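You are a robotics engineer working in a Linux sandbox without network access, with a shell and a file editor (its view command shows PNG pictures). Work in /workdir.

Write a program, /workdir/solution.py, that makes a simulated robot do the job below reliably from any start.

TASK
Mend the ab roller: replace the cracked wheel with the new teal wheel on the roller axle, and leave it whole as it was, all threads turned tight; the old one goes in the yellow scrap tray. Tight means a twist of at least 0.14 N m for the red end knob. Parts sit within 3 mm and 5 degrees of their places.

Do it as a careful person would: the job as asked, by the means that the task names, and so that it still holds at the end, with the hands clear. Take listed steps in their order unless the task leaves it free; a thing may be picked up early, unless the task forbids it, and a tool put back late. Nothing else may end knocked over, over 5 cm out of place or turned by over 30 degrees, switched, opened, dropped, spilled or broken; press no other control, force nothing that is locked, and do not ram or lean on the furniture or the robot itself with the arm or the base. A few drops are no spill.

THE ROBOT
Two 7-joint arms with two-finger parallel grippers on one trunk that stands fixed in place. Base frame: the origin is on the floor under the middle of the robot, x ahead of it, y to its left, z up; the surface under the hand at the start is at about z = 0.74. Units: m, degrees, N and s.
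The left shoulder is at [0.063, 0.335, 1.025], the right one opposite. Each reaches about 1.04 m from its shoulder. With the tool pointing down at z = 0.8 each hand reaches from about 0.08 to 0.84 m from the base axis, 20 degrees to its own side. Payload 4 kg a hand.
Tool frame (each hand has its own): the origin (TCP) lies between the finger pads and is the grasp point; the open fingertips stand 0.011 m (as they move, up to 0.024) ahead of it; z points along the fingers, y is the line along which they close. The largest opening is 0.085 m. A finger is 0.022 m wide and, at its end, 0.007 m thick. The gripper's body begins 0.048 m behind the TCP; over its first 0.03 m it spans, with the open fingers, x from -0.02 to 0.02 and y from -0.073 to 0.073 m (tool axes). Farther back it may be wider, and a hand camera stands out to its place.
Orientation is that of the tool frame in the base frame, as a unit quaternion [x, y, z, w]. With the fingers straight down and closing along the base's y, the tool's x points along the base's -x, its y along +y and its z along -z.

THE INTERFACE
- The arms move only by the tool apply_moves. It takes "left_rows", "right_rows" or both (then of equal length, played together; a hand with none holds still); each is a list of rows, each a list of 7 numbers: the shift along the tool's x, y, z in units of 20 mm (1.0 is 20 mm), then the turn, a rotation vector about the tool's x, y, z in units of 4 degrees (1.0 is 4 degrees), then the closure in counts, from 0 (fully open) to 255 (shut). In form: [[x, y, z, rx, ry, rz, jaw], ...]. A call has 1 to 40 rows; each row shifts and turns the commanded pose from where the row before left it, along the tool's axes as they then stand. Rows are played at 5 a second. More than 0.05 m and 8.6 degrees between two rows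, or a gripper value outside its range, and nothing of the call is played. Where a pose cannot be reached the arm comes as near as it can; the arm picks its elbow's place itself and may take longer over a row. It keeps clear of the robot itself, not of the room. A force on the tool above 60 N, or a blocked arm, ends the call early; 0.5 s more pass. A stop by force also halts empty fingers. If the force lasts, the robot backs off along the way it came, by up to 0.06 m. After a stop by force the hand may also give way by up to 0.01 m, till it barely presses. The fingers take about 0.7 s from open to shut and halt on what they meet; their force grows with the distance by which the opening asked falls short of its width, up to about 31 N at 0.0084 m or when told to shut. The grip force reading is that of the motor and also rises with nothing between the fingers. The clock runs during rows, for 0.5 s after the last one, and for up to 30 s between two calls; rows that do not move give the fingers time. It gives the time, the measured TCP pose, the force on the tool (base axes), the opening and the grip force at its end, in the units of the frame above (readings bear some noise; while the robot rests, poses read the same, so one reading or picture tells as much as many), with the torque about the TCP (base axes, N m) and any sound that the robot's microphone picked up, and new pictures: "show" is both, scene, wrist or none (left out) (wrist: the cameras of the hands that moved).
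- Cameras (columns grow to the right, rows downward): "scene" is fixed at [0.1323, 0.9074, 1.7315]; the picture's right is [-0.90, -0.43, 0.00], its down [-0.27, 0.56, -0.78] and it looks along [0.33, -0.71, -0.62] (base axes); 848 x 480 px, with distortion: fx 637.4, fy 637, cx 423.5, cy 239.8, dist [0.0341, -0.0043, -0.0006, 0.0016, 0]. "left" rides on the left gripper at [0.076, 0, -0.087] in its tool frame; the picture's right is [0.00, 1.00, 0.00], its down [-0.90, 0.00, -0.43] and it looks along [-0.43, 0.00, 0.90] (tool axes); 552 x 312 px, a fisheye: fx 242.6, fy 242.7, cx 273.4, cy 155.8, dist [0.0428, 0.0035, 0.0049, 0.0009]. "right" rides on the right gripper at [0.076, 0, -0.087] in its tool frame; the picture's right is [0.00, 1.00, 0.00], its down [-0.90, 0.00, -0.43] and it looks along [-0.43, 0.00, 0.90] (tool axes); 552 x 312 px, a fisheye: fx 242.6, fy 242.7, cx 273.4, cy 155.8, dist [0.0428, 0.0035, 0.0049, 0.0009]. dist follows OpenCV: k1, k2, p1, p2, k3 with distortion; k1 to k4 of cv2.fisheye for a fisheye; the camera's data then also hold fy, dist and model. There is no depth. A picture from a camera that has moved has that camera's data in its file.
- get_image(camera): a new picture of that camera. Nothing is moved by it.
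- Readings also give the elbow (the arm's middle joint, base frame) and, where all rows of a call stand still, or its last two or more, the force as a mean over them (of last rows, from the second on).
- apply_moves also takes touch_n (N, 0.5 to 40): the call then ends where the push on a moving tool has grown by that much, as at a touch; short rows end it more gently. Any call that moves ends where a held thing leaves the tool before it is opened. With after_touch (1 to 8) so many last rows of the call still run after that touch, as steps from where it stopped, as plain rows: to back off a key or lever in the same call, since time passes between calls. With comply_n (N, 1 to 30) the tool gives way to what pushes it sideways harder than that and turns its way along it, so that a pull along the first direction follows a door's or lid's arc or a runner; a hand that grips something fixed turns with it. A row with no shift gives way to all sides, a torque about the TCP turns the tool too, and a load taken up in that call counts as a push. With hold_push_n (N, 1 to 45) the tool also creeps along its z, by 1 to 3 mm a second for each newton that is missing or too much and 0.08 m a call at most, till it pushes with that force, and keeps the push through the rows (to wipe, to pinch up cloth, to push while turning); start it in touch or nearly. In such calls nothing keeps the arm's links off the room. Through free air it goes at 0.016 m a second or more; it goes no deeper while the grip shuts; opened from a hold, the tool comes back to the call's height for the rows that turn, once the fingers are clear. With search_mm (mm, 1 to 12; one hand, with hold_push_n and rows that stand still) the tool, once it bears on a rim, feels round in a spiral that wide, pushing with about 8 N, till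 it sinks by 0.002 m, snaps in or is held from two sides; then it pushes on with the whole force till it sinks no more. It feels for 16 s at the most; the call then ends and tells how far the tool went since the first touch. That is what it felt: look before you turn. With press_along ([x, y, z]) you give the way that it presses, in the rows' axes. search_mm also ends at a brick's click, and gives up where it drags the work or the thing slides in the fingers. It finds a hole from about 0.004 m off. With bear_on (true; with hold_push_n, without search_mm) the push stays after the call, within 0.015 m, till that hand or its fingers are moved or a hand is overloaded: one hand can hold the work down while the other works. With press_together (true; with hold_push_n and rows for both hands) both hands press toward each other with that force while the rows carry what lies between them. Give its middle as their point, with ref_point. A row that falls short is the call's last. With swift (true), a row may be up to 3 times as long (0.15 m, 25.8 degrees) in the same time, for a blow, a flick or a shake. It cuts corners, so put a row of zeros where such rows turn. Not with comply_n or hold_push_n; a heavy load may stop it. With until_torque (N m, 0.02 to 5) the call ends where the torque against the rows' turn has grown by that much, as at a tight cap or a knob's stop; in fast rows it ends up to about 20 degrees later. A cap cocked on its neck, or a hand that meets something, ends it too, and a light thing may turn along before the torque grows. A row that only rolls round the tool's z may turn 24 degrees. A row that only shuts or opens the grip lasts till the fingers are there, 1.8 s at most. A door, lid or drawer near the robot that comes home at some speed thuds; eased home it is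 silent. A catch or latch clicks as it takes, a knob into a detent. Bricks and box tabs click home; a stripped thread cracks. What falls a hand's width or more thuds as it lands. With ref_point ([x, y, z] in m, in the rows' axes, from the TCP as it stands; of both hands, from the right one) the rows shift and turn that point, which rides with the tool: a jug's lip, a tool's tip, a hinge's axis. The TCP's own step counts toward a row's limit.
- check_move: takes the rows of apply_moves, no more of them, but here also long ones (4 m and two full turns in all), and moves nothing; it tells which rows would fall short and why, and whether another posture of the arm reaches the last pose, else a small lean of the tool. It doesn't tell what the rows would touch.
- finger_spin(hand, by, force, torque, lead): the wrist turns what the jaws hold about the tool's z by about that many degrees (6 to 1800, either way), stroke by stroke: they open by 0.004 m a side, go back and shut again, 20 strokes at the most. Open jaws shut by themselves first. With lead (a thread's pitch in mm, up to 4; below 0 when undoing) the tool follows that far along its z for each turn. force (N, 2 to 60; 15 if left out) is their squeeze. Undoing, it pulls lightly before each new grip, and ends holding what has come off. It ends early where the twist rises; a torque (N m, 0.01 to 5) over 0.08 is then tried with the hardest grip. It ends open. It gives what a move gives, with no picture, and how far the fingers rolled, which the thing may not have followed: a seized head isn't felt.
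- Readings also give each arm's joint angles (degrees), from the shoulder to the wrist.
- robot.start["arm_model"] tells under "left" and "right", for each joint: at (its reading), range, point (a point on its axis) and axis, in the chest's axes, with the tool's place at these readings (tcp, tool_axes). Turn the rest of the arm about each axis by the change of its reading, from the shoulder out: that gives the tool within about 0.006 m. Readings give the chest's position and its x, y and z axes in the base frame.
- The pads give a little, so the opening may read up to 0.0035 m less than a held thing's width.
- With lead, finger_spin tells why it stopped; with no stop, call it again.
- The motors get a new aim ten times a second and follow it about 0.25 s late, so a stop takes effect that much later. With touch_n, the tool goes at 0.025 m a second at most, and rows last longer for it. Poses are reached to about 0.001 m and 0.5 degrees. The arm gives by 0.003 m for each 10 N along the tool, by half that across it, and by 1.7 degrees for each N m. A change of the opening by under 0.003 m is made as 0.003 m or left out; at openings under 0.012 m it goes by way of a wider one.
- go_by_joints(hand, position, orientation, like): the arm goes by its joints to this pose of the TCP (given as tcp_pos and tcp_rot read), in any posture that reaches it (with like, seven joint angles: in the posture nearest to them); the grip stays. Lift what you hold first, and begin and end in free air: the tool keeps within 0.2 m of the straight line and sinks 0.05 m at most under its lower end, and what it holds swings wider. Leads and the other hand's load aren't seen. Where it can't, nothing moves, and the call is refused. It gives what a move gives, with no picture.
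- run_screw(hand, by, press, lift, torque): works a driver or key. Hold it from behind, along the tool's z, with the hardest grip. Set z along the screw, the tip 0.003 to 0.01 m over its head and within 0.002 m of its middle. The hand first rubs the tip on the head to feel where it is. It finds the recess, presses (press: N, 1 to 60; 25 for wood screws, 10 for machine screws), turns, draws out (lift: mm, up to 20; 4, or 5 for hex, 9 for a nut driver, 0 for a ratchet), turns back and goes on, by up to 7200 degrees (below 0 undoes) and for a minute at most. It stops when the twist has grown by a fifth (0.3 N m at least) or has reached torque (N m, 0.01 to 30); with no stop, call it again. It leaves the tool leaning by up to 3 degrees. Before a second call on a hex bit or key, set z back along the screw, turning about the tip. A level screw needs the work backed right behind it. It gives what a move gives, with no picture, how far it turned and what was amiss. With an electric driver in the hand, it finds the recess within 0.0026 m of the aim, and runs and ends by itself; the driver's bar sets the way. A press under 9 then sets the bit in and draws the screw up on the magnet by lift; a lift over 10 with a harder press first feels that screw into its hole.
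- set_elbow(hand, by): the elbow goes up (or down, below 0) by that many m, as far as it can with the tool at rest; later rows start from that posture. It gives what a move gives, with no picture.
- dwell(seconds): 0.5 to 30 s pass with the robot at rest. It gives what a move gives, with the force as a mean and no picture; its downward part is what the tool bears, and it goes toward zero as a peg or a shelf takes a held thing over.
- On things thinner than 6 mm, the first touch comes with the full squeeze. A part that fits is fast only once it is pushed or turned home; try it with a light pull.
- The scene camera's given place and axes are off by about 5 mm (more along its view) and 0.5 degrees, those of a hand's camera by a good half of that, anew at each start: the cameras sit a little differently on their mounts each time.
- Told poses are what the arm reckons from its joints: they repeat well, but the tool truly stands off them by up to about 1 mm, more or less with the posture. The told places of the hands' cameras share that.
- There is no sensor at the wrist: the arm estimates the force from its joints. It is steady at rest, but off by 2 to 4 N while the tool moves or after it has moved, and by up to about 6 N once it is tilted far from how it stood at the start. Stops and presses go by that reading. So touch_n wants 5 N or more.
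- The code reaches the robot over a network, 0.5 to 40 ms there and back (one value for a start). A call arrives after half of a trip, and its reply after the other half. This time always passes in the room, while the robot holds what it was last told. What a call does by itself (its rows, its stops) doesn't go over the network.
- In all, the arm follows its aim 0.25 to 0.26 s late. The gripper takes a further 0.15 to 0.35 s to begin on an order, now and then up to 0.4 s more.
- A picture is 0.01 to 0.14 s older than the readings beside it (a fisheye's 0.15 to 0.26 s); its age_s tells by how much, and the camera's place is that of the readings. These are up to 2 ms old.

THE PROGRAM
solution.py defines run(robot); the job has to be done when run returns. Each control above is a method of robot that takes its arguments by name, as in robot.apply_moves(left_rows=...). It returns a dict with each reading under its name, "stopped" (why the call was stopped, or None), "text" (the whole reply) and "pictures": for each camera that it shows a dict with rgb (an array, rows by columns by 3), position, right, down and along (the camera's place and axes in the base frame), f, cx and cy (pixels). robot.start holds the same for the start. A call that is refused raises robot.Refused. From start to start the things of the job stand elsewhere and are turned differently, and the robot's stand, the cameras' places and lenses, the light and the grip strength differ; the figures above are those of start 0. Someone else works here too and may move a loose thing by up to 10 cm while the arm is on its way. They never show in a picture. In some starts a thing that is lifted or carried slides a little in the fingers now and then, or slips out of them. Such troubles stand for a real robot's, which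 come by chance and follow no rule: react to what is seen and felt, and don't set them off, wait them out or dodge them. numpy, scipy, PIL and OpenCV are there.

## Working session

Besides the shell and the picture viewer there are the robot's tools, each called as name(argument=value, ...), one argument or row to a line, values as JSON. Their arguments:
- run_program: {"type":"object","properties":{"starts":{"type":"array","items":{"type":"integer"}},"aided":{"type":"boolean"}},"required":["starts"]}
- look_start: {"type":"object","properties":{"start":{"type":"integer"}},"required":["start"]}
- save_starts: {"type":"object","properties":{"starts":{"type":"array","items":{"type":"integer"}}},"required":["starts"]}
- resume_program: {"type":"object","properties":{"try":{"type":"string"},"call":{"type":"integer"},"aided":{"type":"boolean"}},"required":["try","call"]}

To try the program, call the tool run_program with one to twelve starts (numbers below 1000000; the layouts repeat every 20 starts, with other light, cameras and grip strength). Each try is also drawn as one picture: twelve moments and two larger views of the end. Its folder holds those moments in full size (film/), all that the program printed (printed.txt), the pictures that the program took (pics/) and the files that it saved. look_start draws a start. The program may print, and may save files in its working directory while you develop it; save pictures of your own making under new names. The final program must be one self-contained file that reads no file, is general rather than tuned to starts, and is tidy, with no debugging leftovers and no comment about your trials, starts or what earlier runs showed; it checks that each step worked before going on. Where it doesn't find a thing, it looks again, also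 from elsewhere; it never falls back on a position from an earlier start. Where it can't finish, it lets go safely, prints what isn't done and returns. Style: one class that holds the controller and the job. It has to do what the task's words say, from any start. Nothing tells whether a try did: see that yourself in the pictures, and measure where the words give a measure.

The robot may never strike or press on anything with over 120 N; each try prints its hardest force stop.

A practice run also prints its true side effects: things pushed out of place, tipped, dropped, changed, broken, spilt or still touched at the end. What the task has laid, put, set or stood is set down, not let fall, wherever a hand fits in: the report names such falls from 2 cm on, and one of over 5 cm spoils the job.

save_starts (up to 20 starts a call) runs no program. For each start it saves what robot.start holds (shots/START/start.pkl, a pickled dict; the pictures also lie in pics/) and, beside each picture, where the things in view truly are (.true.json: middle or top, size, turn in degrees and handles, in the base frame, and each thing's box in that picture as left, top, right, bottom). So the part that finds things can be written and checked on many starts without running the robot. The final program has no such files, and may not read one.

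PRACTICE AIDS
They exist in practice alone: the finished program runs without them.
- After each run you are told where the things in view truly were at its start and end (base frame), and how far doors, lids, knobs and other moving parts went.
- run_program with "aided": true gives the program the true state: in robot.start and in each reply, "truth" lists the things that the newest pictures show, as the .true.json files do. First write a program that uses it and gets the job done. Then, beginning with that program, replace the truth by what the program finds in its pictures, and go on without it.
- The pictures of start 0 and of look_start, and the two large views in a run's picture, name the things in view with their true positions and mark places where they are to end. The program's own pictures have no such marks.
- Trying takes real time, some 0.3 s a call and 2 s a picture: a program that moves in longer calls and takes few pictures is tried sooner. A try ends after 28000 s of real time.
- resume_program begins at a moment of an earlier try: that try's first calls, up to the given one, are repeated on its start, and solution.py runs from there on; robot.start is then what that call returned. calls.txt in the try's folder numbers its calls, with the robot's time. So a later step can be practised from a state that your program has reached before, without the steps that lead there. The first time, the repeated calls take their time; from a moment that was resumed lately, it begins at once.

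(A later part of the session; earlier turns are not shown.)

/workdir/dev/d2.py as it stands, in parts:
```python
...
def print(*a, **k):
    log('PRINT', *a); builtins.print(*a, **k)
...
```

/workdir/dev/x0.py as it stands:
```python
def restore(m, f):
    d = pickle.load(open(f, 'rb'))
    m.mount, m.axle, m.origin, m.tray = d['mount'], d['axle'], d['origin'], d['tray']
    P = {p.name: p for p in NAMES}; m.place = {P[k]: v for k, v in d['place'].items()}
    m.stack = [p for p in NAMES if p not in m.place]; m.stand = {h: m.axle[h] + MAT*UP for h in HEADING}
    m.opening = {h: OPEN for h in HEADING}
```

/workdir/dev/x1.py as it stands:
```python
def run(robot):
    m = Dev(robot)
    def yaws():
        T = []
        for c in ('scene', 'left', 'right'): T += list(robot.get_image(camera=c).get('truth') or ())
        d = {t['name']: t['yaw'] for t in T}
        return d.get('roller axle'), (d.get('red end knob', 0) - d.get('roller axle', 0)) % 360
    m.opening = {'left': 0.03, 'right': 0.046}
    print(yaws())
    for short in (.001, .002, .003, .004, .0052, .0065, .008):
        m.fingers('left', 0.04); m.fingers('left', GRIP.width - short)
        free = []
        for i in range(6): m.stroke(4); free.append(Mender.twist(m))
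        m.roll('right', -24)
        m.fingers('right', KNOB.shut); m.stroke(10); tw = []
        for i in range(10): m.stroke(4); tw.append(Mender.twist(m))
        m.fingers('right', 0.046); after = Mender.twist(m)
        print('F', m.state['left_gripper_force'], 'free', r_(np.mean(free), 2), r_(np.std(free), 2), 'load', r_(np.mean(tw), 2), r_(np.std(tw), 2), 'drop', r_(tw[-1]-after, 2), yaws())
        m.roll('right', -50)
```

run_program(
  starts=[712,713,714,715,716,717,718,719,846,968,1231,2473],
)

```text
start 712: the program ran to its end; ended at 931 s after 604 calls; force stops 0; side effects: none; picture: runs/044_start712/film.png
truly, at the start (base frame, m): teal wheel middle [0.547, 0.114, 0.765], turned -36.0 degrees; orange spacer middle [0.64, -0.07, 0.885], turned -90.0 degrees; teal wheel middle [0.64, -0.07, 0.909], turned -90.0 degrees; white collar middle [0.64, -0.07, 0.932], turned -90.0 degrees; black grip middle [0.64, -0.07, 0.98], turned -90.0 degrees; red end knob middle [0.64, -0.07, 1.033], turned -90.0 degrees; cracked wheel middle [0.64, -0.07, 0.861], turned -90.0 degrees; scrap top [0.65, -0.285, 0.752], turned -90.0 degrees; roller axle middle [0.64, -0.07, 0.894], turned -90.0 degrees; ab roller board middle [0.59, -0.07, 0.744], turned -90.0 degrees; repair stand middle [0.64, -0.07, 0.773], turned -90.0 degrees
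truly, at the end (base frame, m): teal wheel middle [0.64, -0.07, 0.861], turned -158.0 degrees; orange spacer middle [0.639, -0.07, 0.885], turned 149.0 degrees; teal wheel middle [0.639, -0.07, 0.909], turned 149.0 degrees; white collar middle [0.64, -0.07, 0.932], turned 153.0 degrees; black grip middle [0.639, -0.07, 0.98], turned 148.0 degrees; red end knob middle [0.639, -0.071, 1.033], turned -136.0 degrees; cracked wheel middle [0.649, -0.291, 0.769], turned -89.0 degrees; scrap top [0.65, -0.285, 0.752], turned -90.0 degrees; roller axle middle [0.639, -0.071, 0.894], turned 147.0 degrees; yellow scrap tray middle [0.65, -0.285, 0.762], turned -90.0 degrees; repair stand middle [0.64, -0.07, 0.773], turned -90.0 degrees; ab roller board middle [0.59, -0.07, 0.744], turned -90.0 degrees; leaflet middle [0.865, -0.07, 0.873], turned -90.0 degrees
collar: it is not where it was; trying again
The roller is mended, its knob is tight and the cracked wheel lies in the tray.

start 713: the program ran to its end; ended at 785 s after 508 calls; force stops 0; side effects: none; picture: runs/044_start713/film.png
truly, at the start (base frame, m): teal wheel middle [0.465, 0.117, 0.765], turned 71.0 degrees; orange spacer middle [0.49, -0.07, 0.885], turned -90.0 degrees; teal wheel middle [0.49, -0.07, 0.909], turned -90.0 degrees; white collar middle [0.49, -0.07, 0.932], turned -90.0 degrees; black grip middle [0.49, -0.07, 0.98], turned -90.0 degrees; red end knob middle [0.49, -0.07, 1.033], turned -90.0 degrees; cracked wheel middle [0.49, -0.07, 0.861], turned -90.0 degrees; scrap top [0.5, -0.285, 0.752], turned -90.0 degrees; roller axle middle [0.49, -0.07, 0.894], turned -90.0 degrees; repair stand middle [0.49, -0.07, 0.773], turned -90.0 degrees; ab roller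 board middle [0.44, -0.07, 0.744], turned -90.0 degrees; yellow scrap tray middle [0.5, -0.285, 0.762], turned -90.0 degrees; leaflet middle [0.715, -0.07, 0.873], turned -90.0 degrees
truly, at the end (base frame, m): teal wheel middle [0.49, -0.071, 0.861], turned -7.0 degrees; orange spacer middle [0.489, -0.071, 0.885], turned -166.0 degrees; teal wheel middle [0.489, -0.07, 0.909], turned -165.0 degrees; white collar middle [0.489, -0.07, 0.932], turned -165.0 degrees; black grip middle [0.489, -0.07, 0.98], turned -166.0 degrees; red end knob middle [0.489, -0.07, 1.033], turned -89.0 degrees; cracked wheel middle [0.5, -0.291, 0.769], turned -88.0 degrees; scrap top [0.5, -0.285, 0.752], turned -90.0 degrees; roller axle middle [0.489, -0.07, 0.894], turned -167.0 degrees; yellow scrap tray middle [0.5, -0.285, 0.762], turned -90.0 degrees; repair stand middle [0.49, -0.07, 0.773], turned -90.0 degrees; ab roller board middle [0.44, -0.07, 0.744], turned -90.0 degrees; leaflet middle [0.715, -0.07, 0.873], turned -90.0 degrees
The roller is mended, its knob is tight and the cracked wheel lies in the tray.

start 714: the program ran to its end; ended at 803 s after 517 calls; force stops 0; side effects: none; picture: runs/044_start714/film.png
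truly, at the start (base frame, m): teal wheel middle [0.391, 0.118, 0.765], turned 27.0 degrees; teal wheel middle [0.49, -0.07, 0.909], turned -90.0 degrees; white collar middle [0.49, -0.07, 0.932], turned -90.0 degrees; black grip middle [0.49, -0.07, 0.98], turned -90.0 degrees; red end knob middle [0.49, -0.07, 1.033], turned -90.0 degrees; cracked wheel middle [0.49, -0.07, 0.861], turned -90.0 degrees; scrap top [0.5, -0.285, 0.752], turned -90.0 degrees; roller axle middle [0.49, -0.07, 0.894], turned -90.0 degrees; yellow scrap tray middle [0.5, -0.285, 0.762], turned -90.0 degrees
truly, at the end (base frame, m): teal wheel middle [0.489, -0.071, 0.861], turned -86.0 degrees; teal wheel middle [0.49, -0.071, 0.909], turned 159.0 degrees; white collar middle [0.49, -0.071, 0.932], turned 159.0 degrees; black grip middle [0.49, -0.071, 0.98], turned 160.0 degrees; red end knob middle [0.49, -0.071, 1.033], turned -126.0 degrees; cracked wheel middle [0.504, -0.292, 0.769], turned -88.0 degrees; scrap top [0.5, -0.285, 0.752], turned -90.0 degrees; roller axle middle [0.49, -0.071, 0.894], turned 157.0 degrees; yellow scrap tray middle [0.5, -0.285, 0.762], turned -90.0 degrees; repair stand middle [0.49, -0.07, 0.773], turned -90.0 degrees; ab roller board middle [0.44, -0.07, 0.744], turned -90.0 degrees; leaflet middle [0.715, -0.07, 0.873], turned -90.0 degrees
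The roller is mended, its knob is tight and the cracked wheel lies in the tray.

start 715: the program ran to its end; ended at 800 s after 509 calls; force stops 0; side effects: none; picture: runs/044_start715/film.png
truly, at the start (base frame, m): teal wheel middle [0.493, 0.206, 0.765], turned -19.0 degrees; orange spacer middle [0.49, -0.07, 0.885], turned -90.0 degrees; teal wheel middle [0.49, -0.07, 0.909], turned -90.0 degrees; white collar middle [0.49, -0.07, 0.932], turned -90.0 degrees; black grip middle [0.49, -0.07, 0.98], turned -90.0 degrees; red end knob middle [0.49, -0.07, 1.033], turned -90.0 degrees; cracked wheel middle [0.49, -0.07, 0.861], turned -90.0 degrees; scrap top [0.5, -0.285, 0.752], turned -90.0 degrees; roller axle middle [0.49, -0.07, 0.894], turned -90.0 degrees; repair stand middle [0.49, -0.07, 0.773], turned -90.0 degrees; ab roller board middle [0.44, -0.07, 0.744], turned -90.0 degrees; leaflet middle [0.715, -0.07, 0.873], turned -90.0 degrees
truly, at the end (base frame, m): teal wheel middle [0.491, -0.071, 0.861], turned -88.0 degrees; orange spacer middle [0.49, -0.071, 0.885], turned -157.0 degrees; teal wheel middle [0.49, -0.071, 0.909], turned -157.0 degrees; white collar middle [0.49, -0.071, 0.932], turned -158.0 degrees; black grip middle [0.49, -0.07, 0.98], turned -158.0 degrees; red end knob middle [0.491, -0.07, 1.033], turned -84.0 degrees; cracked wheel middle [0.502, -0.29, 0.769], turned -87.0 degrees; scrap top [0.5, -0.285, 0.752], turned -90.0 degrees; roller axle middle [0.491, -0.07, 0.894], turned -157.0 degrees; yellow scrap tray middle [0.5, -0.285, 0.762], turned -90.0 degrees; repair stand middle [0.49, -0.07, 0.773], turned -90.0 degrees; ab roller board middle [0.44, -0.07, 0.744], turned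 -90.0 degrees; leaflet middle [0.715, -0.07, 0.873], turned -90.0 degrees
The roller is mended, its knob is tight and the cracked wheel lies in the tray.

start 716: the program ran to its end; ended at 862 s after 550 calls; force stops 0; side effects: none; picture: runs/044_start716/film.png
truly, at the start (base frame, m): teal wheel middle [0.488, 0.208, 0.765], turned -3.0 degrees; orange spacer middle [0.54, -0.02, 0.885], turned -90.0 degrees; teal wheel middle [0.54, -0.02, 0.909], turned -90.0 degrees; white collar middle [0.54, -0.02, 0.932], turned -90.0 degrees; black grip middle [0.54, -0.02, 0.98], turned -90.0 degrees; red end knob middle [0.54, -0.02, 1.033], turned -90.0 degrees; cracked wheel middle [0.54, -0.02, 0.861], turned -90.0 degrees; scrap top [0.55, -0.235, 0.752], turned -90.0 degrees; roller axle middle [0.54, -0.02, 0.894], turned -90.0 degrees
truly, at the end (base frame, m): teal wheel middle [0.541, -0.021, 0.861], turned -83.0 degrees; orange spacer middle [0.54, -0.021, 0.885], turned -165.0 degrees; teal wheel middle [0.54, -0.02, 0.909], turned -164.0 degrees; white collar middle [0.541, -0.02, 0.932], turned -165.0 degrees; black grip middle [0.54, -0.021, 0.98], turned -166.0 degrees; red end knob middle [0.54, -0.02, 1.033], turned -89.0 degrees; cracked wheel middle [0.554, -0.239, 0.769], turned -88.0 degrees; scrap top [0.55, -0.235, 0.752], turned -90.0 degrees; roller axle middle [0.54, -0.02, 0.894], turned -165.0 degrees; yellow scrap tray middle [0.55, -0.235, 0.762], turned -90.0 degrees; repair stand middle [0.54, -0.02, 0.773], turned -90.0 degrees; ab roller board middle [0.49, -0.02, 0.744], turned -90.0 degrees; leaflet middle [0.765, -0.02, 0.873], turned -90.0 degrees
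new wheel: it slipped out of the fingers; trying again
spacer: it is not where it was; trying again
The roller is mended, its knob is tight and the cracked wheel lies in the tray.

start 717: the program ran to its end; ended at 802 s after 511 calls; force stops 0; side effects: none; picture: runs/044_start717/film.png
truly, at the start (base frame, m): teal wheel middle [0.526, 0.145, 0.765], turned 177.0 degrees; orange spacer middle [0.54, -0.02, 0.885], turned -90.0 degrees; teal wheel middle [0.54, -0.02, 0.909], turned -90.0 degrees; white collar middle [0.54, -0.02, 0.932], turned -90.0 degrees; black grip middle [0.54, -0.02, 0.98], turned -90.0 degrees; red end knob middle [0.54, -0.02, 1.033], turned -90.0 degrees; cracked wheel middle [0.54, -0.02, 0.861], turned -90.0 degrees; scrap top [0.55, -0.235, 0.752], turned -90.0 degrees; roller axle middle [0.54, -0.02, 0.894], turned -90.0 degrees; yellow scrap tray middle [0.55, -0.235, 0.762], turned -90.0 degrees; repair stand middle [0.54, -0.02, 0.773], turned -90.0 degrees; ab roller board middle [0.49, -0.02, 0.744], turned -90.0 degrees
truly, at the end (base frame, m): teal wheel middle [0.539, -0.02, 0.861], turned 29.0 degrees; orange spacer middle [0.539, -0.021, 0.885], turned 123.0 degrees; teal wheel middle [0.539, -0.02, 0.909], turned 123.0 degrees; white collar middle [0.539, -0.021, 0.932], turned 123.0 degrees; black grip middle [0.54, -0.02, 0.98], turned 124.0 degrees; red end knob middle [0.539, -0.021, 1.033], turned -161.0 degrees; cracked wheel middle [0.552, -0.238, 0.769], turned -88.0 degrees; scrap top [0.55, -0.235, 0.752], turned -90.0 degrees; roller axle middle [0.539, -0.021, 0.894], turned 122.0 degrees; yellow scrap tray middle [0.55, -0.235, 0.762], turned -90.0 degrees; repair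 stand middle [0.54, -0.02, 0.773], turned -90.0 degrees; ab roller board middle [0.49, -0.02, 0.744], turned -90.0 degrees; leaflet middle [0.765, -0.02, 0.873], turned -90.0 degrees
The roller is mended, its knob is tight and the cracked wheel lies in the tray.

start 718: the program ran to its end; ended at 800 s after 515 calls; force stops 0; side effects: none; picture: runs/044_start718/film.png
truly, at the start (base frame, m): teal wheel middle [0.505, 0.18, 0.765], turned -112.0 degrees; teal wheel middle [0.49, -0.12, 0.909], turned -90.0 degrees; white collar middle [0.49, -0.12, 0.932], turned -90.0 degrees; black grip middle [0.49, -0.12, 0.98], turned -90.0 degrees; red end knob middle [0.49, -0.12, 1.033], turned -90.0 degrees; cracked wheel middle [0.49, -0.12, 0.861], turned -90.0 degrees; scrap top [0.5, -0.335, 0.752], turned -90.0 degrees; roller axle middle [0.49, -0.12, 0.894], turned -90.0 degrees
truly, at the end (base frame, m): teal wheel middle [0.491, -0.121, 0.861], turned 172.0 degrees; teal wheel middle [0.491, -0.121, 0.909], turned -163.0 degrees; white collar middle [0.49, -0.12, 0.932], turned -165.0 degrees; black grip middle [0.49, -0.121, 0.98], turned -161.0 degrees; red end knob middle [0.491, -0.121, 1.033], turned -90.0 degrees; cracked wheel middle [0.504, -0.337, 0.769], turned -87.0 degrees; scrap top [0.5, -0.335, 0.752], turned -90.0 degrees; roller axle middle [0.491, -0.121, 0.894], turned -165.0 degrees; yellow scrap tray middle [0.5, -0.335, 0.762], turned -90.0 degrees; repair stand middle [0.49, -0.121, 0.773], turned -90.0 degrees; ab roller board middle [0.44, -0.12, 0.744], turned -90.0 degrees; leaflet middle [0.715, -0.12, 0.873], turned -90.0 degrees
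The roller is mended, its knob is tight and the cracked wheel lies in the tray.

start 719: the program ran to its end; ended at 825 s after 532 calls; force stops 0; side effects: none; picture: runs/044_start719/film.png
truly, at the start (base frame, m): teal wheel middle [0.561, 0.25, 0.765], turned 17.0 degrees; orange spacer middle [0.54, -0.02, 0.885], turned -90.0 degrees; teal wheel middle [0.54, -0.02, 0.909], turned -90.0 degrees; white collar middle [0.54, -0.02, 0.932], turned -90.0 degrees; black grip middle [0.54, -0.02, 0.98], turned -90.0 degrees; red end knob middle [0.54, -0.02, 1.033], turned -90.0 degrees; cracked wheel middle [0.54, -0.02, 0.861], turned -90.0 degrees; scrap top [0.55, -0.235, 0.752], turned -90.0 degrees; roller axle middle [0.54, -0.02, 0.894], turned -90.0 degrees; yellow scrap tray middle [0.55, -0.235, 0.762], turned -90.0 degrees; repair stand middle [0.54, -0.02, 0.773], turned -90.0 degrees; ab roller board middle [0.49, -0.02, 0.744], turned -90.0 degrees
truly, at the end (base frame, m): teal wheel middle [0.539, -0.019, 0.861], turned -58.0 degrees; teal wheel middle [0.54, -0.02, 0.909], turned -163.0 degrees; white collar middle [0.539, -0.019, 0.932], turned -164.0 degrees; black grip middle [0.539, -0.019, 0.98], turned -163.0 degrees; red end knob middle [0.539, -0.019, 1.033], turned -88.0 degrees; cracked wheel middle [0.552, -0.238, 0.769], turned -89.0 degrees; scrap top [0.55, -0.235, 0.752], turned -90.0 degrees; roller axle middle [0.539, -0.019, 0.894], turned -164.0 degrees; yellow scrap tray middle [0.55, -0.235, 0.762], turned -90.0 degrees; repair stand middle [0.54, -0.02, 0.773], turned -90.0 degrees; ab roller board middle [0.49, -0.02, 0.744], turned -90.0 degrees; leaflet middle [0.765, -0.02, 0.873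], turned -90.0 degrees
new wheel: it is not where it was; trying again
The roller is mended, its knob is tight and the cracked wheel lies in the tray.

start 846: the program ran to its end; ended at 862 s after 540 calls; force stops 0; side effects: none; picture: runs/044_start846/film.png
truly, at the start (base frame, m): teal wheel middle [0.659, 0.285, 0.765], turned 179.0 degrees; orange spacer middle [0.64, -0.02, 0.885], turned -90.0 degrees; teal wheel middle [0.64, -0.02, 0.909], turned -90.0 degrees; white collar middle [0.64, -0.02, 0.932], turned -90.0 degrees; black grip middle [0.64, -0.02, 0.98], turned -90.0 degrees; red end knob middle [0.64, -0.02, 1.033], turned -90.0 degrees; cracked wheel middle [0.64, -0.02, 0.861], turned -90.0 degrees; scrap top [0.65, -0.235, 0.752], turned -90.0 degrees; roller axle middle [0.64, -0.02, 0.894], turned -90.0 degrees
truly, at the end (base frame, m): teal wheel middle [0.64, -0.019, 0.861], turned -5.0 degrees; orange spacer middle [0.64, -0.019, 0.885], turned 87.0 degrees; teal wheel middle [0.639, -0.019, 0.909], turned 87.0 degrees; white collar middle [0.639, -0.019, 0.932], turned 86.0 degrees; black grip middle [0.64, -0.02, 0.98], turned 86.0 degrees; red end knob middle [0.64, -0.019, 1.033], turned 164.0 degrees; cracked wheel middle [0.653, -0.239, 0.769], turned -89.0 degrees; scrap top [0.65, -0.235, 0.752], turned -90.0 degrees; roller axle middle [0.64, -0.019, 0.894], turned 84.0 degrees; yellow scrap tray middle [0.65, -0.235, 0.762], turned -90.0 degrees; repair stand middle [0.639, -0.02, 0.773], turned -90.0 degrees; ab roller board middle [0.59, -0.02, 0.744], turned -90.0 degrees; leaflet middle [0.865, -0.02, 0.873], turned -90.0 degrees
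The roller is mended, its knob is tight and the cracked wheel lies in the tray.

start 968: the program ran to its end; ended at 800 s after 513 calls; force stops 0; side effects: none; picture: runs/044_start968/film.png
truly, at the start (base frame, m): teal wheel middle [0.476, 0.28, 0.765], turned 13.0 degrees; orange spacer middle [0.49, -0.02, 0.885], turned -90.0 degrees; teal wheel middle [0.49, -0.02, 0.909], turned -90.0 degrees; white collar middle [0.49, -0.02, 0.932], turned -90.0 degrees; black grip middle [0.49, -0.02, 0.98], turned -90.0 degrees; red end knob middle [0.49, -0.02, 1.033], turned -90.0 degrees; cracked wheel middle [0.49, -0.02, 0.861], turned -90.0 degrees; scrap top [0.5, -0.235, 0.752], turned -90.0 degrees; roller axle middle [0.49, -0.02, 0.894], turned -90.0 degrees; repair stand middle [0.49, -0.02, 0.773], turned -90.0 degrees; ab roller board middle [0.44, -0.02, 0.744], turned -90.0 degrees; yellow scrap tray middle [0.5, -0.235, 0.762], turned -90.0 degrees; leaflet middle [0.715, -0.02, 0.873], turned -90.0 degrees
truly, at the end (base frame, m): teal wheel middle [0.489, -0.02, 0.861], turned -22.0 degrees; teal wheel middle [0.489, -0.02, 0.909], turned -124.0 degrees; white collar middle [0.49, -0.021, 0.932], turned -124.0 degrees; black grip middle [0.489, -0.02, 0.98], turned -125.0 degrees; red end knob middle [0.49, -0.02, 1.033], turned -52.0 degrees; cracked wheel middle [0.503, -0.238, 0.769], turned -89.0 degrees; scrap top [0.5, -0.235, 0.752], turned -90.0 degrees; roller axle middle [0.49, -0.02, 0.894], turned -127.0 degrees; yellow scrap tray middle [0.5, -0.235, 0.762], turned -90.0 degrees; repair stand middle [0.49, -0.02, 0.773], turned -90.0 degrees; ab roller board middle [0.44, -0.02, 0.744], turned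 -90.0 degrees; leaflet middle [0.715, -0.02, 0.873], turned -90.0 degrees
The roller is mended, its knob is tight and the cracked wheel lies in the tray.

start 1231: the program ran to its end; ended at 801 s after 516 calls; force stops 0; side effects: none; picture: runs/044_start1231/film.png
truly, at the start (base frame, m): teal wheel middle [0.519, 0.206, 0.765], turned -41.0 degrees; orange spacer middle [0.59, -0.07, 0.885], turned -90.0 degrees; teal wheel middle [0.59, -0.07, 0.909], turned -90.0 degrees; white collar middle [0.59, -0.07, 0.932], turned -90.0 degrees; black grip middle [0.59, -0.07, 0.98], turned -90.0 degrees; red end knob middle [0.59, -0.07, 1.033], turned -90.0 degrees; cracked wheel middle [0.59, -0.07, 0.861], turned -90.0 degrees; scrap top [0.6, -0.285, 0.752], turned -90.0 degrees; roller axle middle [0.59, -0.07, 0.894], turned -90.0 degrees
truly, at the end (base frame, m): teal wheel middle [0.589, -0.07, 0.861], turned -152.0 degrees; orange spacer middle [0.588, -0.07, 0.885], turned 158.0 degrees; teal wheel middle [0.588, -0.07, 0.909], turned 158.0 degrees; white collar middle [0.588, -0.07, 0.932], turned 158.0 degrees; black grip middle [0.589, -0.07, 0.98], turned 159.0 degrees; red end knob middle [0.589, -0.069, 1.033], turned -125.0 degrees; cracked wheel middle [0.604, -0.287, 0.769], turned -89.0 degrees; scrap top [0.6, -0.285, 0.752], turned -90.0 degrees; roller axle middle [0.589, -0.069, 0.894], turned 157.0 degrees; yellow scrap tray middle [0.6, -0.285, 0.762], turned -90.0 degrees; repair stand middle [0.59, -0.07, 0.773], turned -90.0 degrees; ab roller board middle [0.54, -0.07, 0.744], turned -90.0 degrees; leaflet middle [0.815, -0.07, 0.873], turned -90.0 degrees
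upper wheel: it is not where it was; trying again
The roller is mended, its knob is tight and the cracked wheel lies in the tray.

start 2473: the program ran to its end; ended at 812 s after 523 calls; force stops 0; side effects: none; picture: runs/044_start2473/film.png
truly, at the start (base frame, m): teal wheel middle [0.465, 0.117, 0.765], turned 71.0 degrees; orange spacer middle [0.49, -0.07, 0.885], turned -90.0 degrees; teal wheel middle [0.49, -0.07, 0.909], turned -90.0 degrees; white collar middle [0.49, -0.07, 0.932], turned -90.0 degrees; black grip middle [0.49, -0.07, 0.98], turned -90.0 degrees; red end knob middle [0.49, -0.07, 1.033], turned -90.0 degrees; cracked wheel middle [0.49, -0.07, 0.861], turned -90.0 degrees; scrap top [0.5, -0.285, 0.752], turned -90.0 degrees; roller axle middle [0.49, -0.07, 0.894], turned -90.0 degrees; yellow scrap tray middle [0.5, -0.285, 0.762], turned -90.0 degrees
truly, at the end (base frame, m): teal wheel middle [0.49, -0.071, 0.861], turned -7.0 degrees; orange spacer middle [0.49, -0.071, 0.885], turned -163.0 degrees; teal wheel middle [0.49, -0.071, 0.909], turned -163.0 degrees; white collar middle [0.49, -0.071, 0.932], turned -164.0 degrees; black grip middle [0.49, -0.071, 0.98], turned -165.0 degrees; red end knob middle [0.49, -0.071, 1.033], turned -89.0 degrees; cracked wheel middle [0.504, -0.288, 0.769], turned -87.0 degrees; scrap top [0.5, -0.285, 0.752], turned -90.0 degrees; roller axle middle [0.49, -0.071, 0.894], turned -163.0 degrees; yellow scrap tray middle [0.5, -0.285, 0.762], turned -90.0 degrees; repair stand middle [0.49, -0.07, 0.773], turned -90.0 degrees; ab roller board middle [0.44, -0.07, 0.744], turned -90.0 degrees; leaflet middle [0.715, -0.07, 0.873], turned -90.0 degrees
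The roller is mended, its knob is tight and the cracked wheel lies in the tray.
```

```bash
cd /workdir; tail -64 runs/044_start846/calls.txt | awk '{printf "%s:%s:%s  ", $1,$2,substr($4,1,5)}'; echo; echo; awk '{d=$2-p; p=$2; if ($4!="apply_moves") printf "%s:%s:%s ", $1,$2,substr($4,1,3)}' runs/044_start712/calls.txt | sed 's/[0-9]*:[0-9.]*:dwe //g'; cat dev/m4.py dev/d2.py dev/x0.py dev/x1.py > solution.py
```

```text
477:768.7:apply  478:769.4:apply  479:770.5:apply  480:771.8:apply  481:773.1:apply  482:774.5:apply  483:775.8:apply  484:777.9:apply  485:779.2:apply  486:780.3:apply  487:781.4:apply  488:785.6:apply  489:786.6:apply  490:788.7:apply  491:790.0:apply  492:791.8:apply  493:792.9:apply  494:794.2:apply  495:795.1:apply  496:796.2:apply  497:798.2:apply  498:799.5:apply  499:800.7:apply  500:801.7:apply  501:802.6:apply  502:803.3:apply  503:804.0:apply  504:805.2:apply  505:806.4:apply  506:807.8:apply  507:808.9:apply  508:810.1:apply  509:811.2:apply  510:811.9:apply  511:812.6:apply  512:813.7:apply  513:815.2:apply  514:817.0:apply  515:818.1:apply  516:819.2:apply  517:820.9:apply  518:822.2:apply  519:823.5:apply  520:824.6:apply  521:825.7:apply  522:826.8:apply  523:827.7:apply  524:828.8:apply  525:830.1:apply  526:832.0:apply  527:833.8:apply  528:834.9:apply  529:836.0:apply  530:839.6:apply  531:842.8:apply  532:844.1:apply  533:845.8:apply  534:848.3:apply  535:858.9:go_by  536:860.0:apply  537:861.0:dwell  538:861.0:get_i  539:862.0:dwell  540:862.1:get_i  

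1:2.6:go_ 2:4.2:go_ 5:6.0:get 8:7.8:get 11:11.9:get 14:15.1:get 17:19.1:get 20:23.1:get 23:25.9:get 26:28.2:get 30:32.6:get 32:33.8:get 35:37.0:get 38:41.1:get 41:45.1:get 44:48.1:get 47:50.5:get 51:54.2:get 54:58.0:get 55:58.1:che 59:62.8:get 64:66.5:get 74:79.8:get 78:84.3:get 80:95.6:go_ 154:246.8:get 162:261.8:get 168:282.0:go_ 173:288.0:get 186:309.2:get 191:315.4:get 197:328.4:get 204:339.0:get 210:347.8:get 217:362.1:get 224:372.5:get 230:379.1:get 236:393.6:get 243:405.7:get 248:413.4:get 256:430.1:get 260:434.4:get 267:442.7:get 270:446.3:che 274:450.8:get 277:453.1:get 284:462.6:get 286:464.0:get 297:483.7:che 301:488.6:get 304:490.9:get 311:502.1:get 313:503.4:get 324:521.5:che 328:526.2:get 333:530.8:get 340:541.1:get 342:542.3:get 352:559.1:che 356:563.5:get 360:566.8:get 363:568.8:get 369:575.4:get 370:575.7:che 374:579.5:get 377:581.9:get 388:594.2:get 389:594.3:che 394:601.7:get 398:604.8:get 405:615.0:get 407:616.4:get 414:628.6:che 419:634.1:get 424:637.8:get 431:647.5:get 443:664.0:get 445:675.0:go_ 453:688.4:che 457:693.1:get 461:696.1:get 469:709.8:get 599:927.6:go_ 602:929.8:get 604:930.9:get 
```

resume_program(
  try="044_start846",
  call=528,
)

```text
start 846: the program ran to its end; ended at 1021 s after 185 calls; force stops 0; side effects: ab axle is still touched; picture: runs/045_start846/film.png
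truly, at the start (base frame, m): teal wheel middle [0.659, 0.285, 0.765], turned 179.0 degrees; orange spacer middle [0.64, -0.02, 0.885], turned -90.0 degrees; teal wheel middle [0.64, -0.02, 0.909], turned -90.0 degrees; white collar middle [0.64, -0.02, 0.932], turned -90.0 degrees; black grip middle [0.64, -0.02, 0.98], turned -90.0 degrees; red end knob middle [0.64, -0.02, 1.033], turned -90.0 degrees; cracked wheel middle [0.64, -0.02, 0.861], turned -90.0 degrees; scrap top [0.65, -0.235, 0.752], turned -90.0 degrees; roller axle middle [0.64, -0.02, 0.894], turned -90.0 degrees
truly, at the end (base frame, m): teal wheel middle [0.64, -0.02, 0.861], turned 88.0 degrees; orange spacer middle [0.639, -0.021, 0.885], turned -179.0 degrees; teal wheel middle [0.64, -0.021, 0.909], turned -180.0 degrees; white collar middle [0.639, -0.021, 0.932], turned -180.0 degrees; black grip middle [0.64, -0.021, 0.981], turned -180.0 degrees; red end knob middle [0.64, -0.021, 1.033], turned -103.0 degrees; cracked wheel middle [0.653, -0.239, 0.769], turned -89.0 degrees; scrap top [0.65, -0.235, 0.752], turned -90.0 degrees; roller axle middle [0.64, -0.02, 0.894], turned 178.0 degrees; repair stand middle [0.639, -0.02, 0.773], turned -91.0 degrees; ab roller board middle [0.59, -0.02, 0.744], turned -90.0 degrees; leaflet middle [0.865, -0.02, 0.873], turned -90.0 degrees; yellow scrap tray middle [0.65, -0.235, 0.762], turned -90.0 degrees
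(None, 0)
F 2.9 free -0.04 0.02 load -0.01 0.03 drop 0.08 (None, 0)
F 5.6 free -0.1 0.03 load -0.0 0.03 drop 0.14 (None, 0)
F 9.4 free -0.11 0.02 load 0.07 0.06 drop 0.08 (None, 0)
F 15.8 free 0.01 0.02 load 0.22 0.06 drop 0.24 (None, 0)
F 19.5 free -0.14 0.02 load 0.16 0.06 drop 0.27 (None, 0)
F 25.0 free -0.14 0.02 load 0.23 0.07 drop 0.3 (None, 0)
F 32.2 free -0.07 0.03 load 0.24 0.08 drop 0.45 (None, 0)
```

resume_program(
  try="044_start846",
  call=528,
  aided=true,
)

```text
start 846: the program ran to its end; ended at 1032 s after 185 calls; force stops 0; side effects: ab axle is still touched; picture: runs/046_start846/film.png
truly, at the start (base frame, m): teal wheel middle [0.659, 0.285, 0.765], turned 179.0 degrees; orange spacer middle [0.64, -0.02, 0.885], turned -90.0 degrees; teal wheel middle [0.64, -0.02, 0.909], turned -90.0 degrees; white collar middle [0.64, -0.02, 0.932], turned -90.0 degrees; black grip middle [0.64, -0.02, 0.98], turned -90.0 degrees; red end knob middle [0.64, -0.02, 1.033], turned -90.0 degrees; cracked wheel middle [0.64, -0.02, 0.861], turned -90.0 degrees; scrap top [0.65, -0.235, 0.752], turned -90.0 degrees; roller axle middle [0.64, -0.02, 0.894], turned -90.0 degrees
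truly, at the end (base frame, m): teal wheel middle [0.639, -0.02, 0.861], turned 109.0 degrees; orange spacer middle [0.639, -0.02, 0.885], turned -158.0 degrees; teal wheel middle [0.64, -0.021, 0.909], turned -158.0 degrees; white collar middle [0.639, -0.021, 0.932], turned -159.0 degrees; black grip middle [0.64, -0.02, 0.98], turned -159.0 degrees; red end knob middle [0.64, -0.02, 1.033], turned -81.0 degrees; cracked wheel middle [0.653, -0.239, 0.769], turned -89.0 degrees; scrap top [0.65, -0.235, 0.752], turned -90.0 degrees; roller axle middle [0.64, -0.02, 0.894], turned -161.0 degrees; repair stand middle [0.639, -0.02, 0.773], turned -91.0 degrees; ab roller board middle [0.59, -0.02, 0.744], turned -90.0 degrees; leaflet middle [0.865, -0.02, 0.873], turned -90.0 degrees; yellow scrap tray middle [0.65, -0.235, 0.762], turned -90.0 degrees
(84.0, 80.0)
F 2.8 free -0.04 0.02 load 0.0 0.02 drop -0.01 (34.0, 80.0)
F 7.2 free -0.07 0.03 load 0.06 0.05 drop 0.07 (-7.0, 79.0)
F 9.1 free -0.11 0.03 load -0.01 0.04 drop 0.19 (-42.0, 79.0)
F 15.7 free -0.19 0.02 load 0.04 0.11 drop 0.26 (-77.0, 80.0)
F 19.2 free -0.2 0.03 load 0.14 0.09 drop 0.34 (-113.0, 80.0)
F 25.8 free -0.08 0.03 load 0.34 0.09 drop 0.46 (-148.0, 80.0)
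F 31.6 free -0.11 0.02 load 0.31 0.1 drop 0.3 (-161.0, 80.0)
```

```bash
cd /workdir; cp dev/m4.py solution.py; cmp dev/m4.py solution.py && echo same; python3 -c "import solution; print('imports ok')"; python3 -m pyflakes solution.py 2>&1 | head; grep -nE "open\(|pickle|truth|log\(|\.json|imwrite|start [0-9]|TODO|debug" solution.py; grep -nE "^\s*class |^def |print\(" solution.py; rm -rf __pycache__; grep -h "trying again" runs/042_*/printed.txt runs/044_*/printed.txt | sort | uniq -c
```

```text
same
imports ok
python3.13: No module named pyflakes
67:class Mender:
68:    class Setback(RuntimeError):
920:                print(f'{part.name}: {setback}; trying again')
970:                    print(f'While letting go: {trouble}')
981:                print(f'Stopped because {trouble}. Not done: ' + '; '.join(what for _, what in stages[index:]) + '.')
983:        print('The roller is mended, its knob is tight and the cracked wheel lies in the tray.')
986:def run(robot):
      2 collar: it is not where it was; trying again
      1 grip: it slipped out of the fingers; trying again
      1 new wheel: it is not where it was; trying again
      1 new wheel: it slipped out of the fingers; trying again
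      2 spacer: it is not where it was; trying again
      1 upper wheel: it is not where it was; trying again
      2 upper wheel: it slipped out of the fingers; trying again
```

View /workdir/runs/044_start716/film.png

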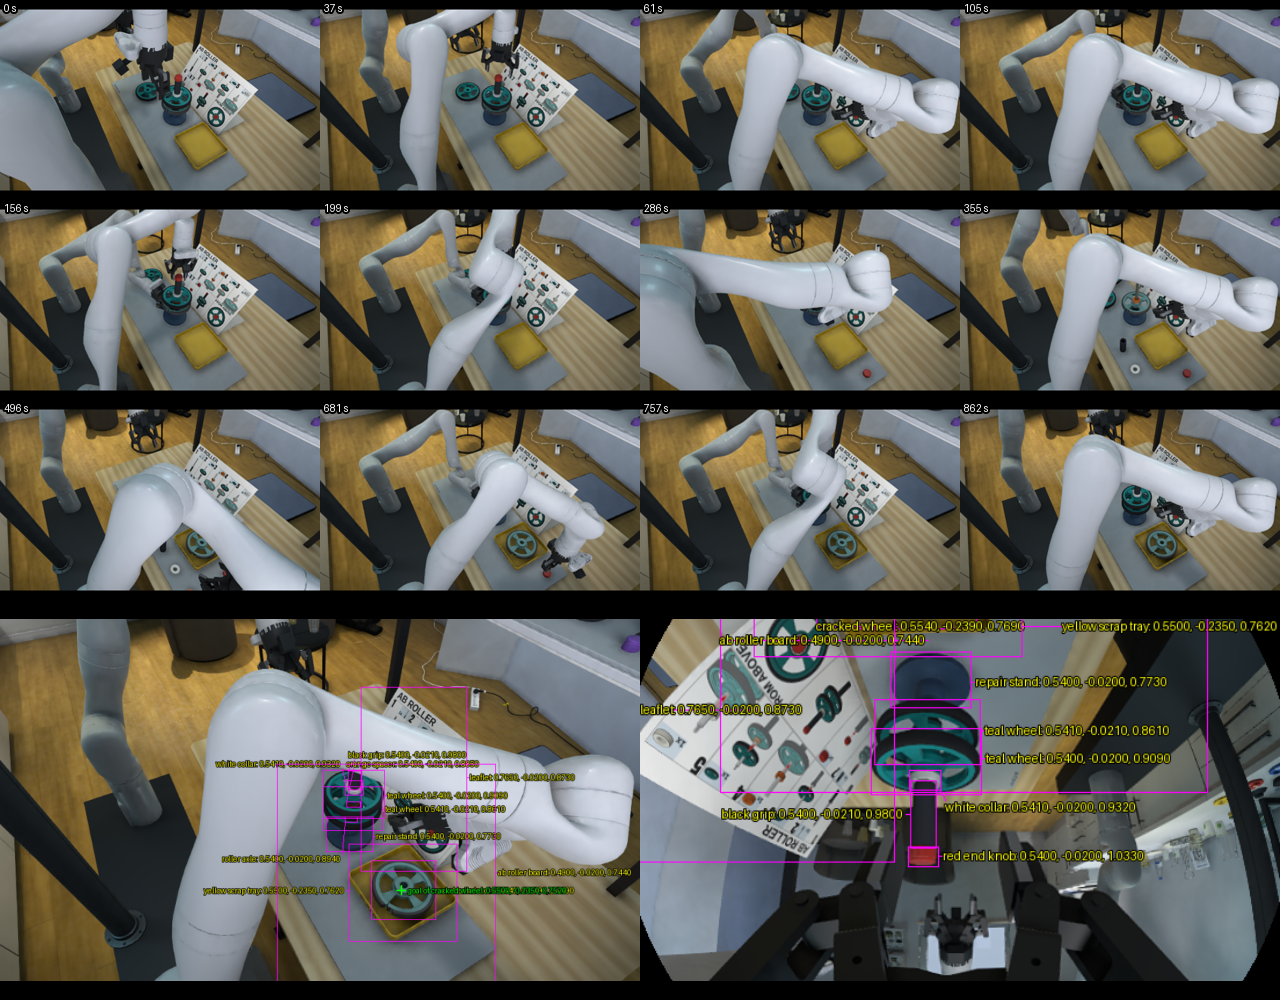

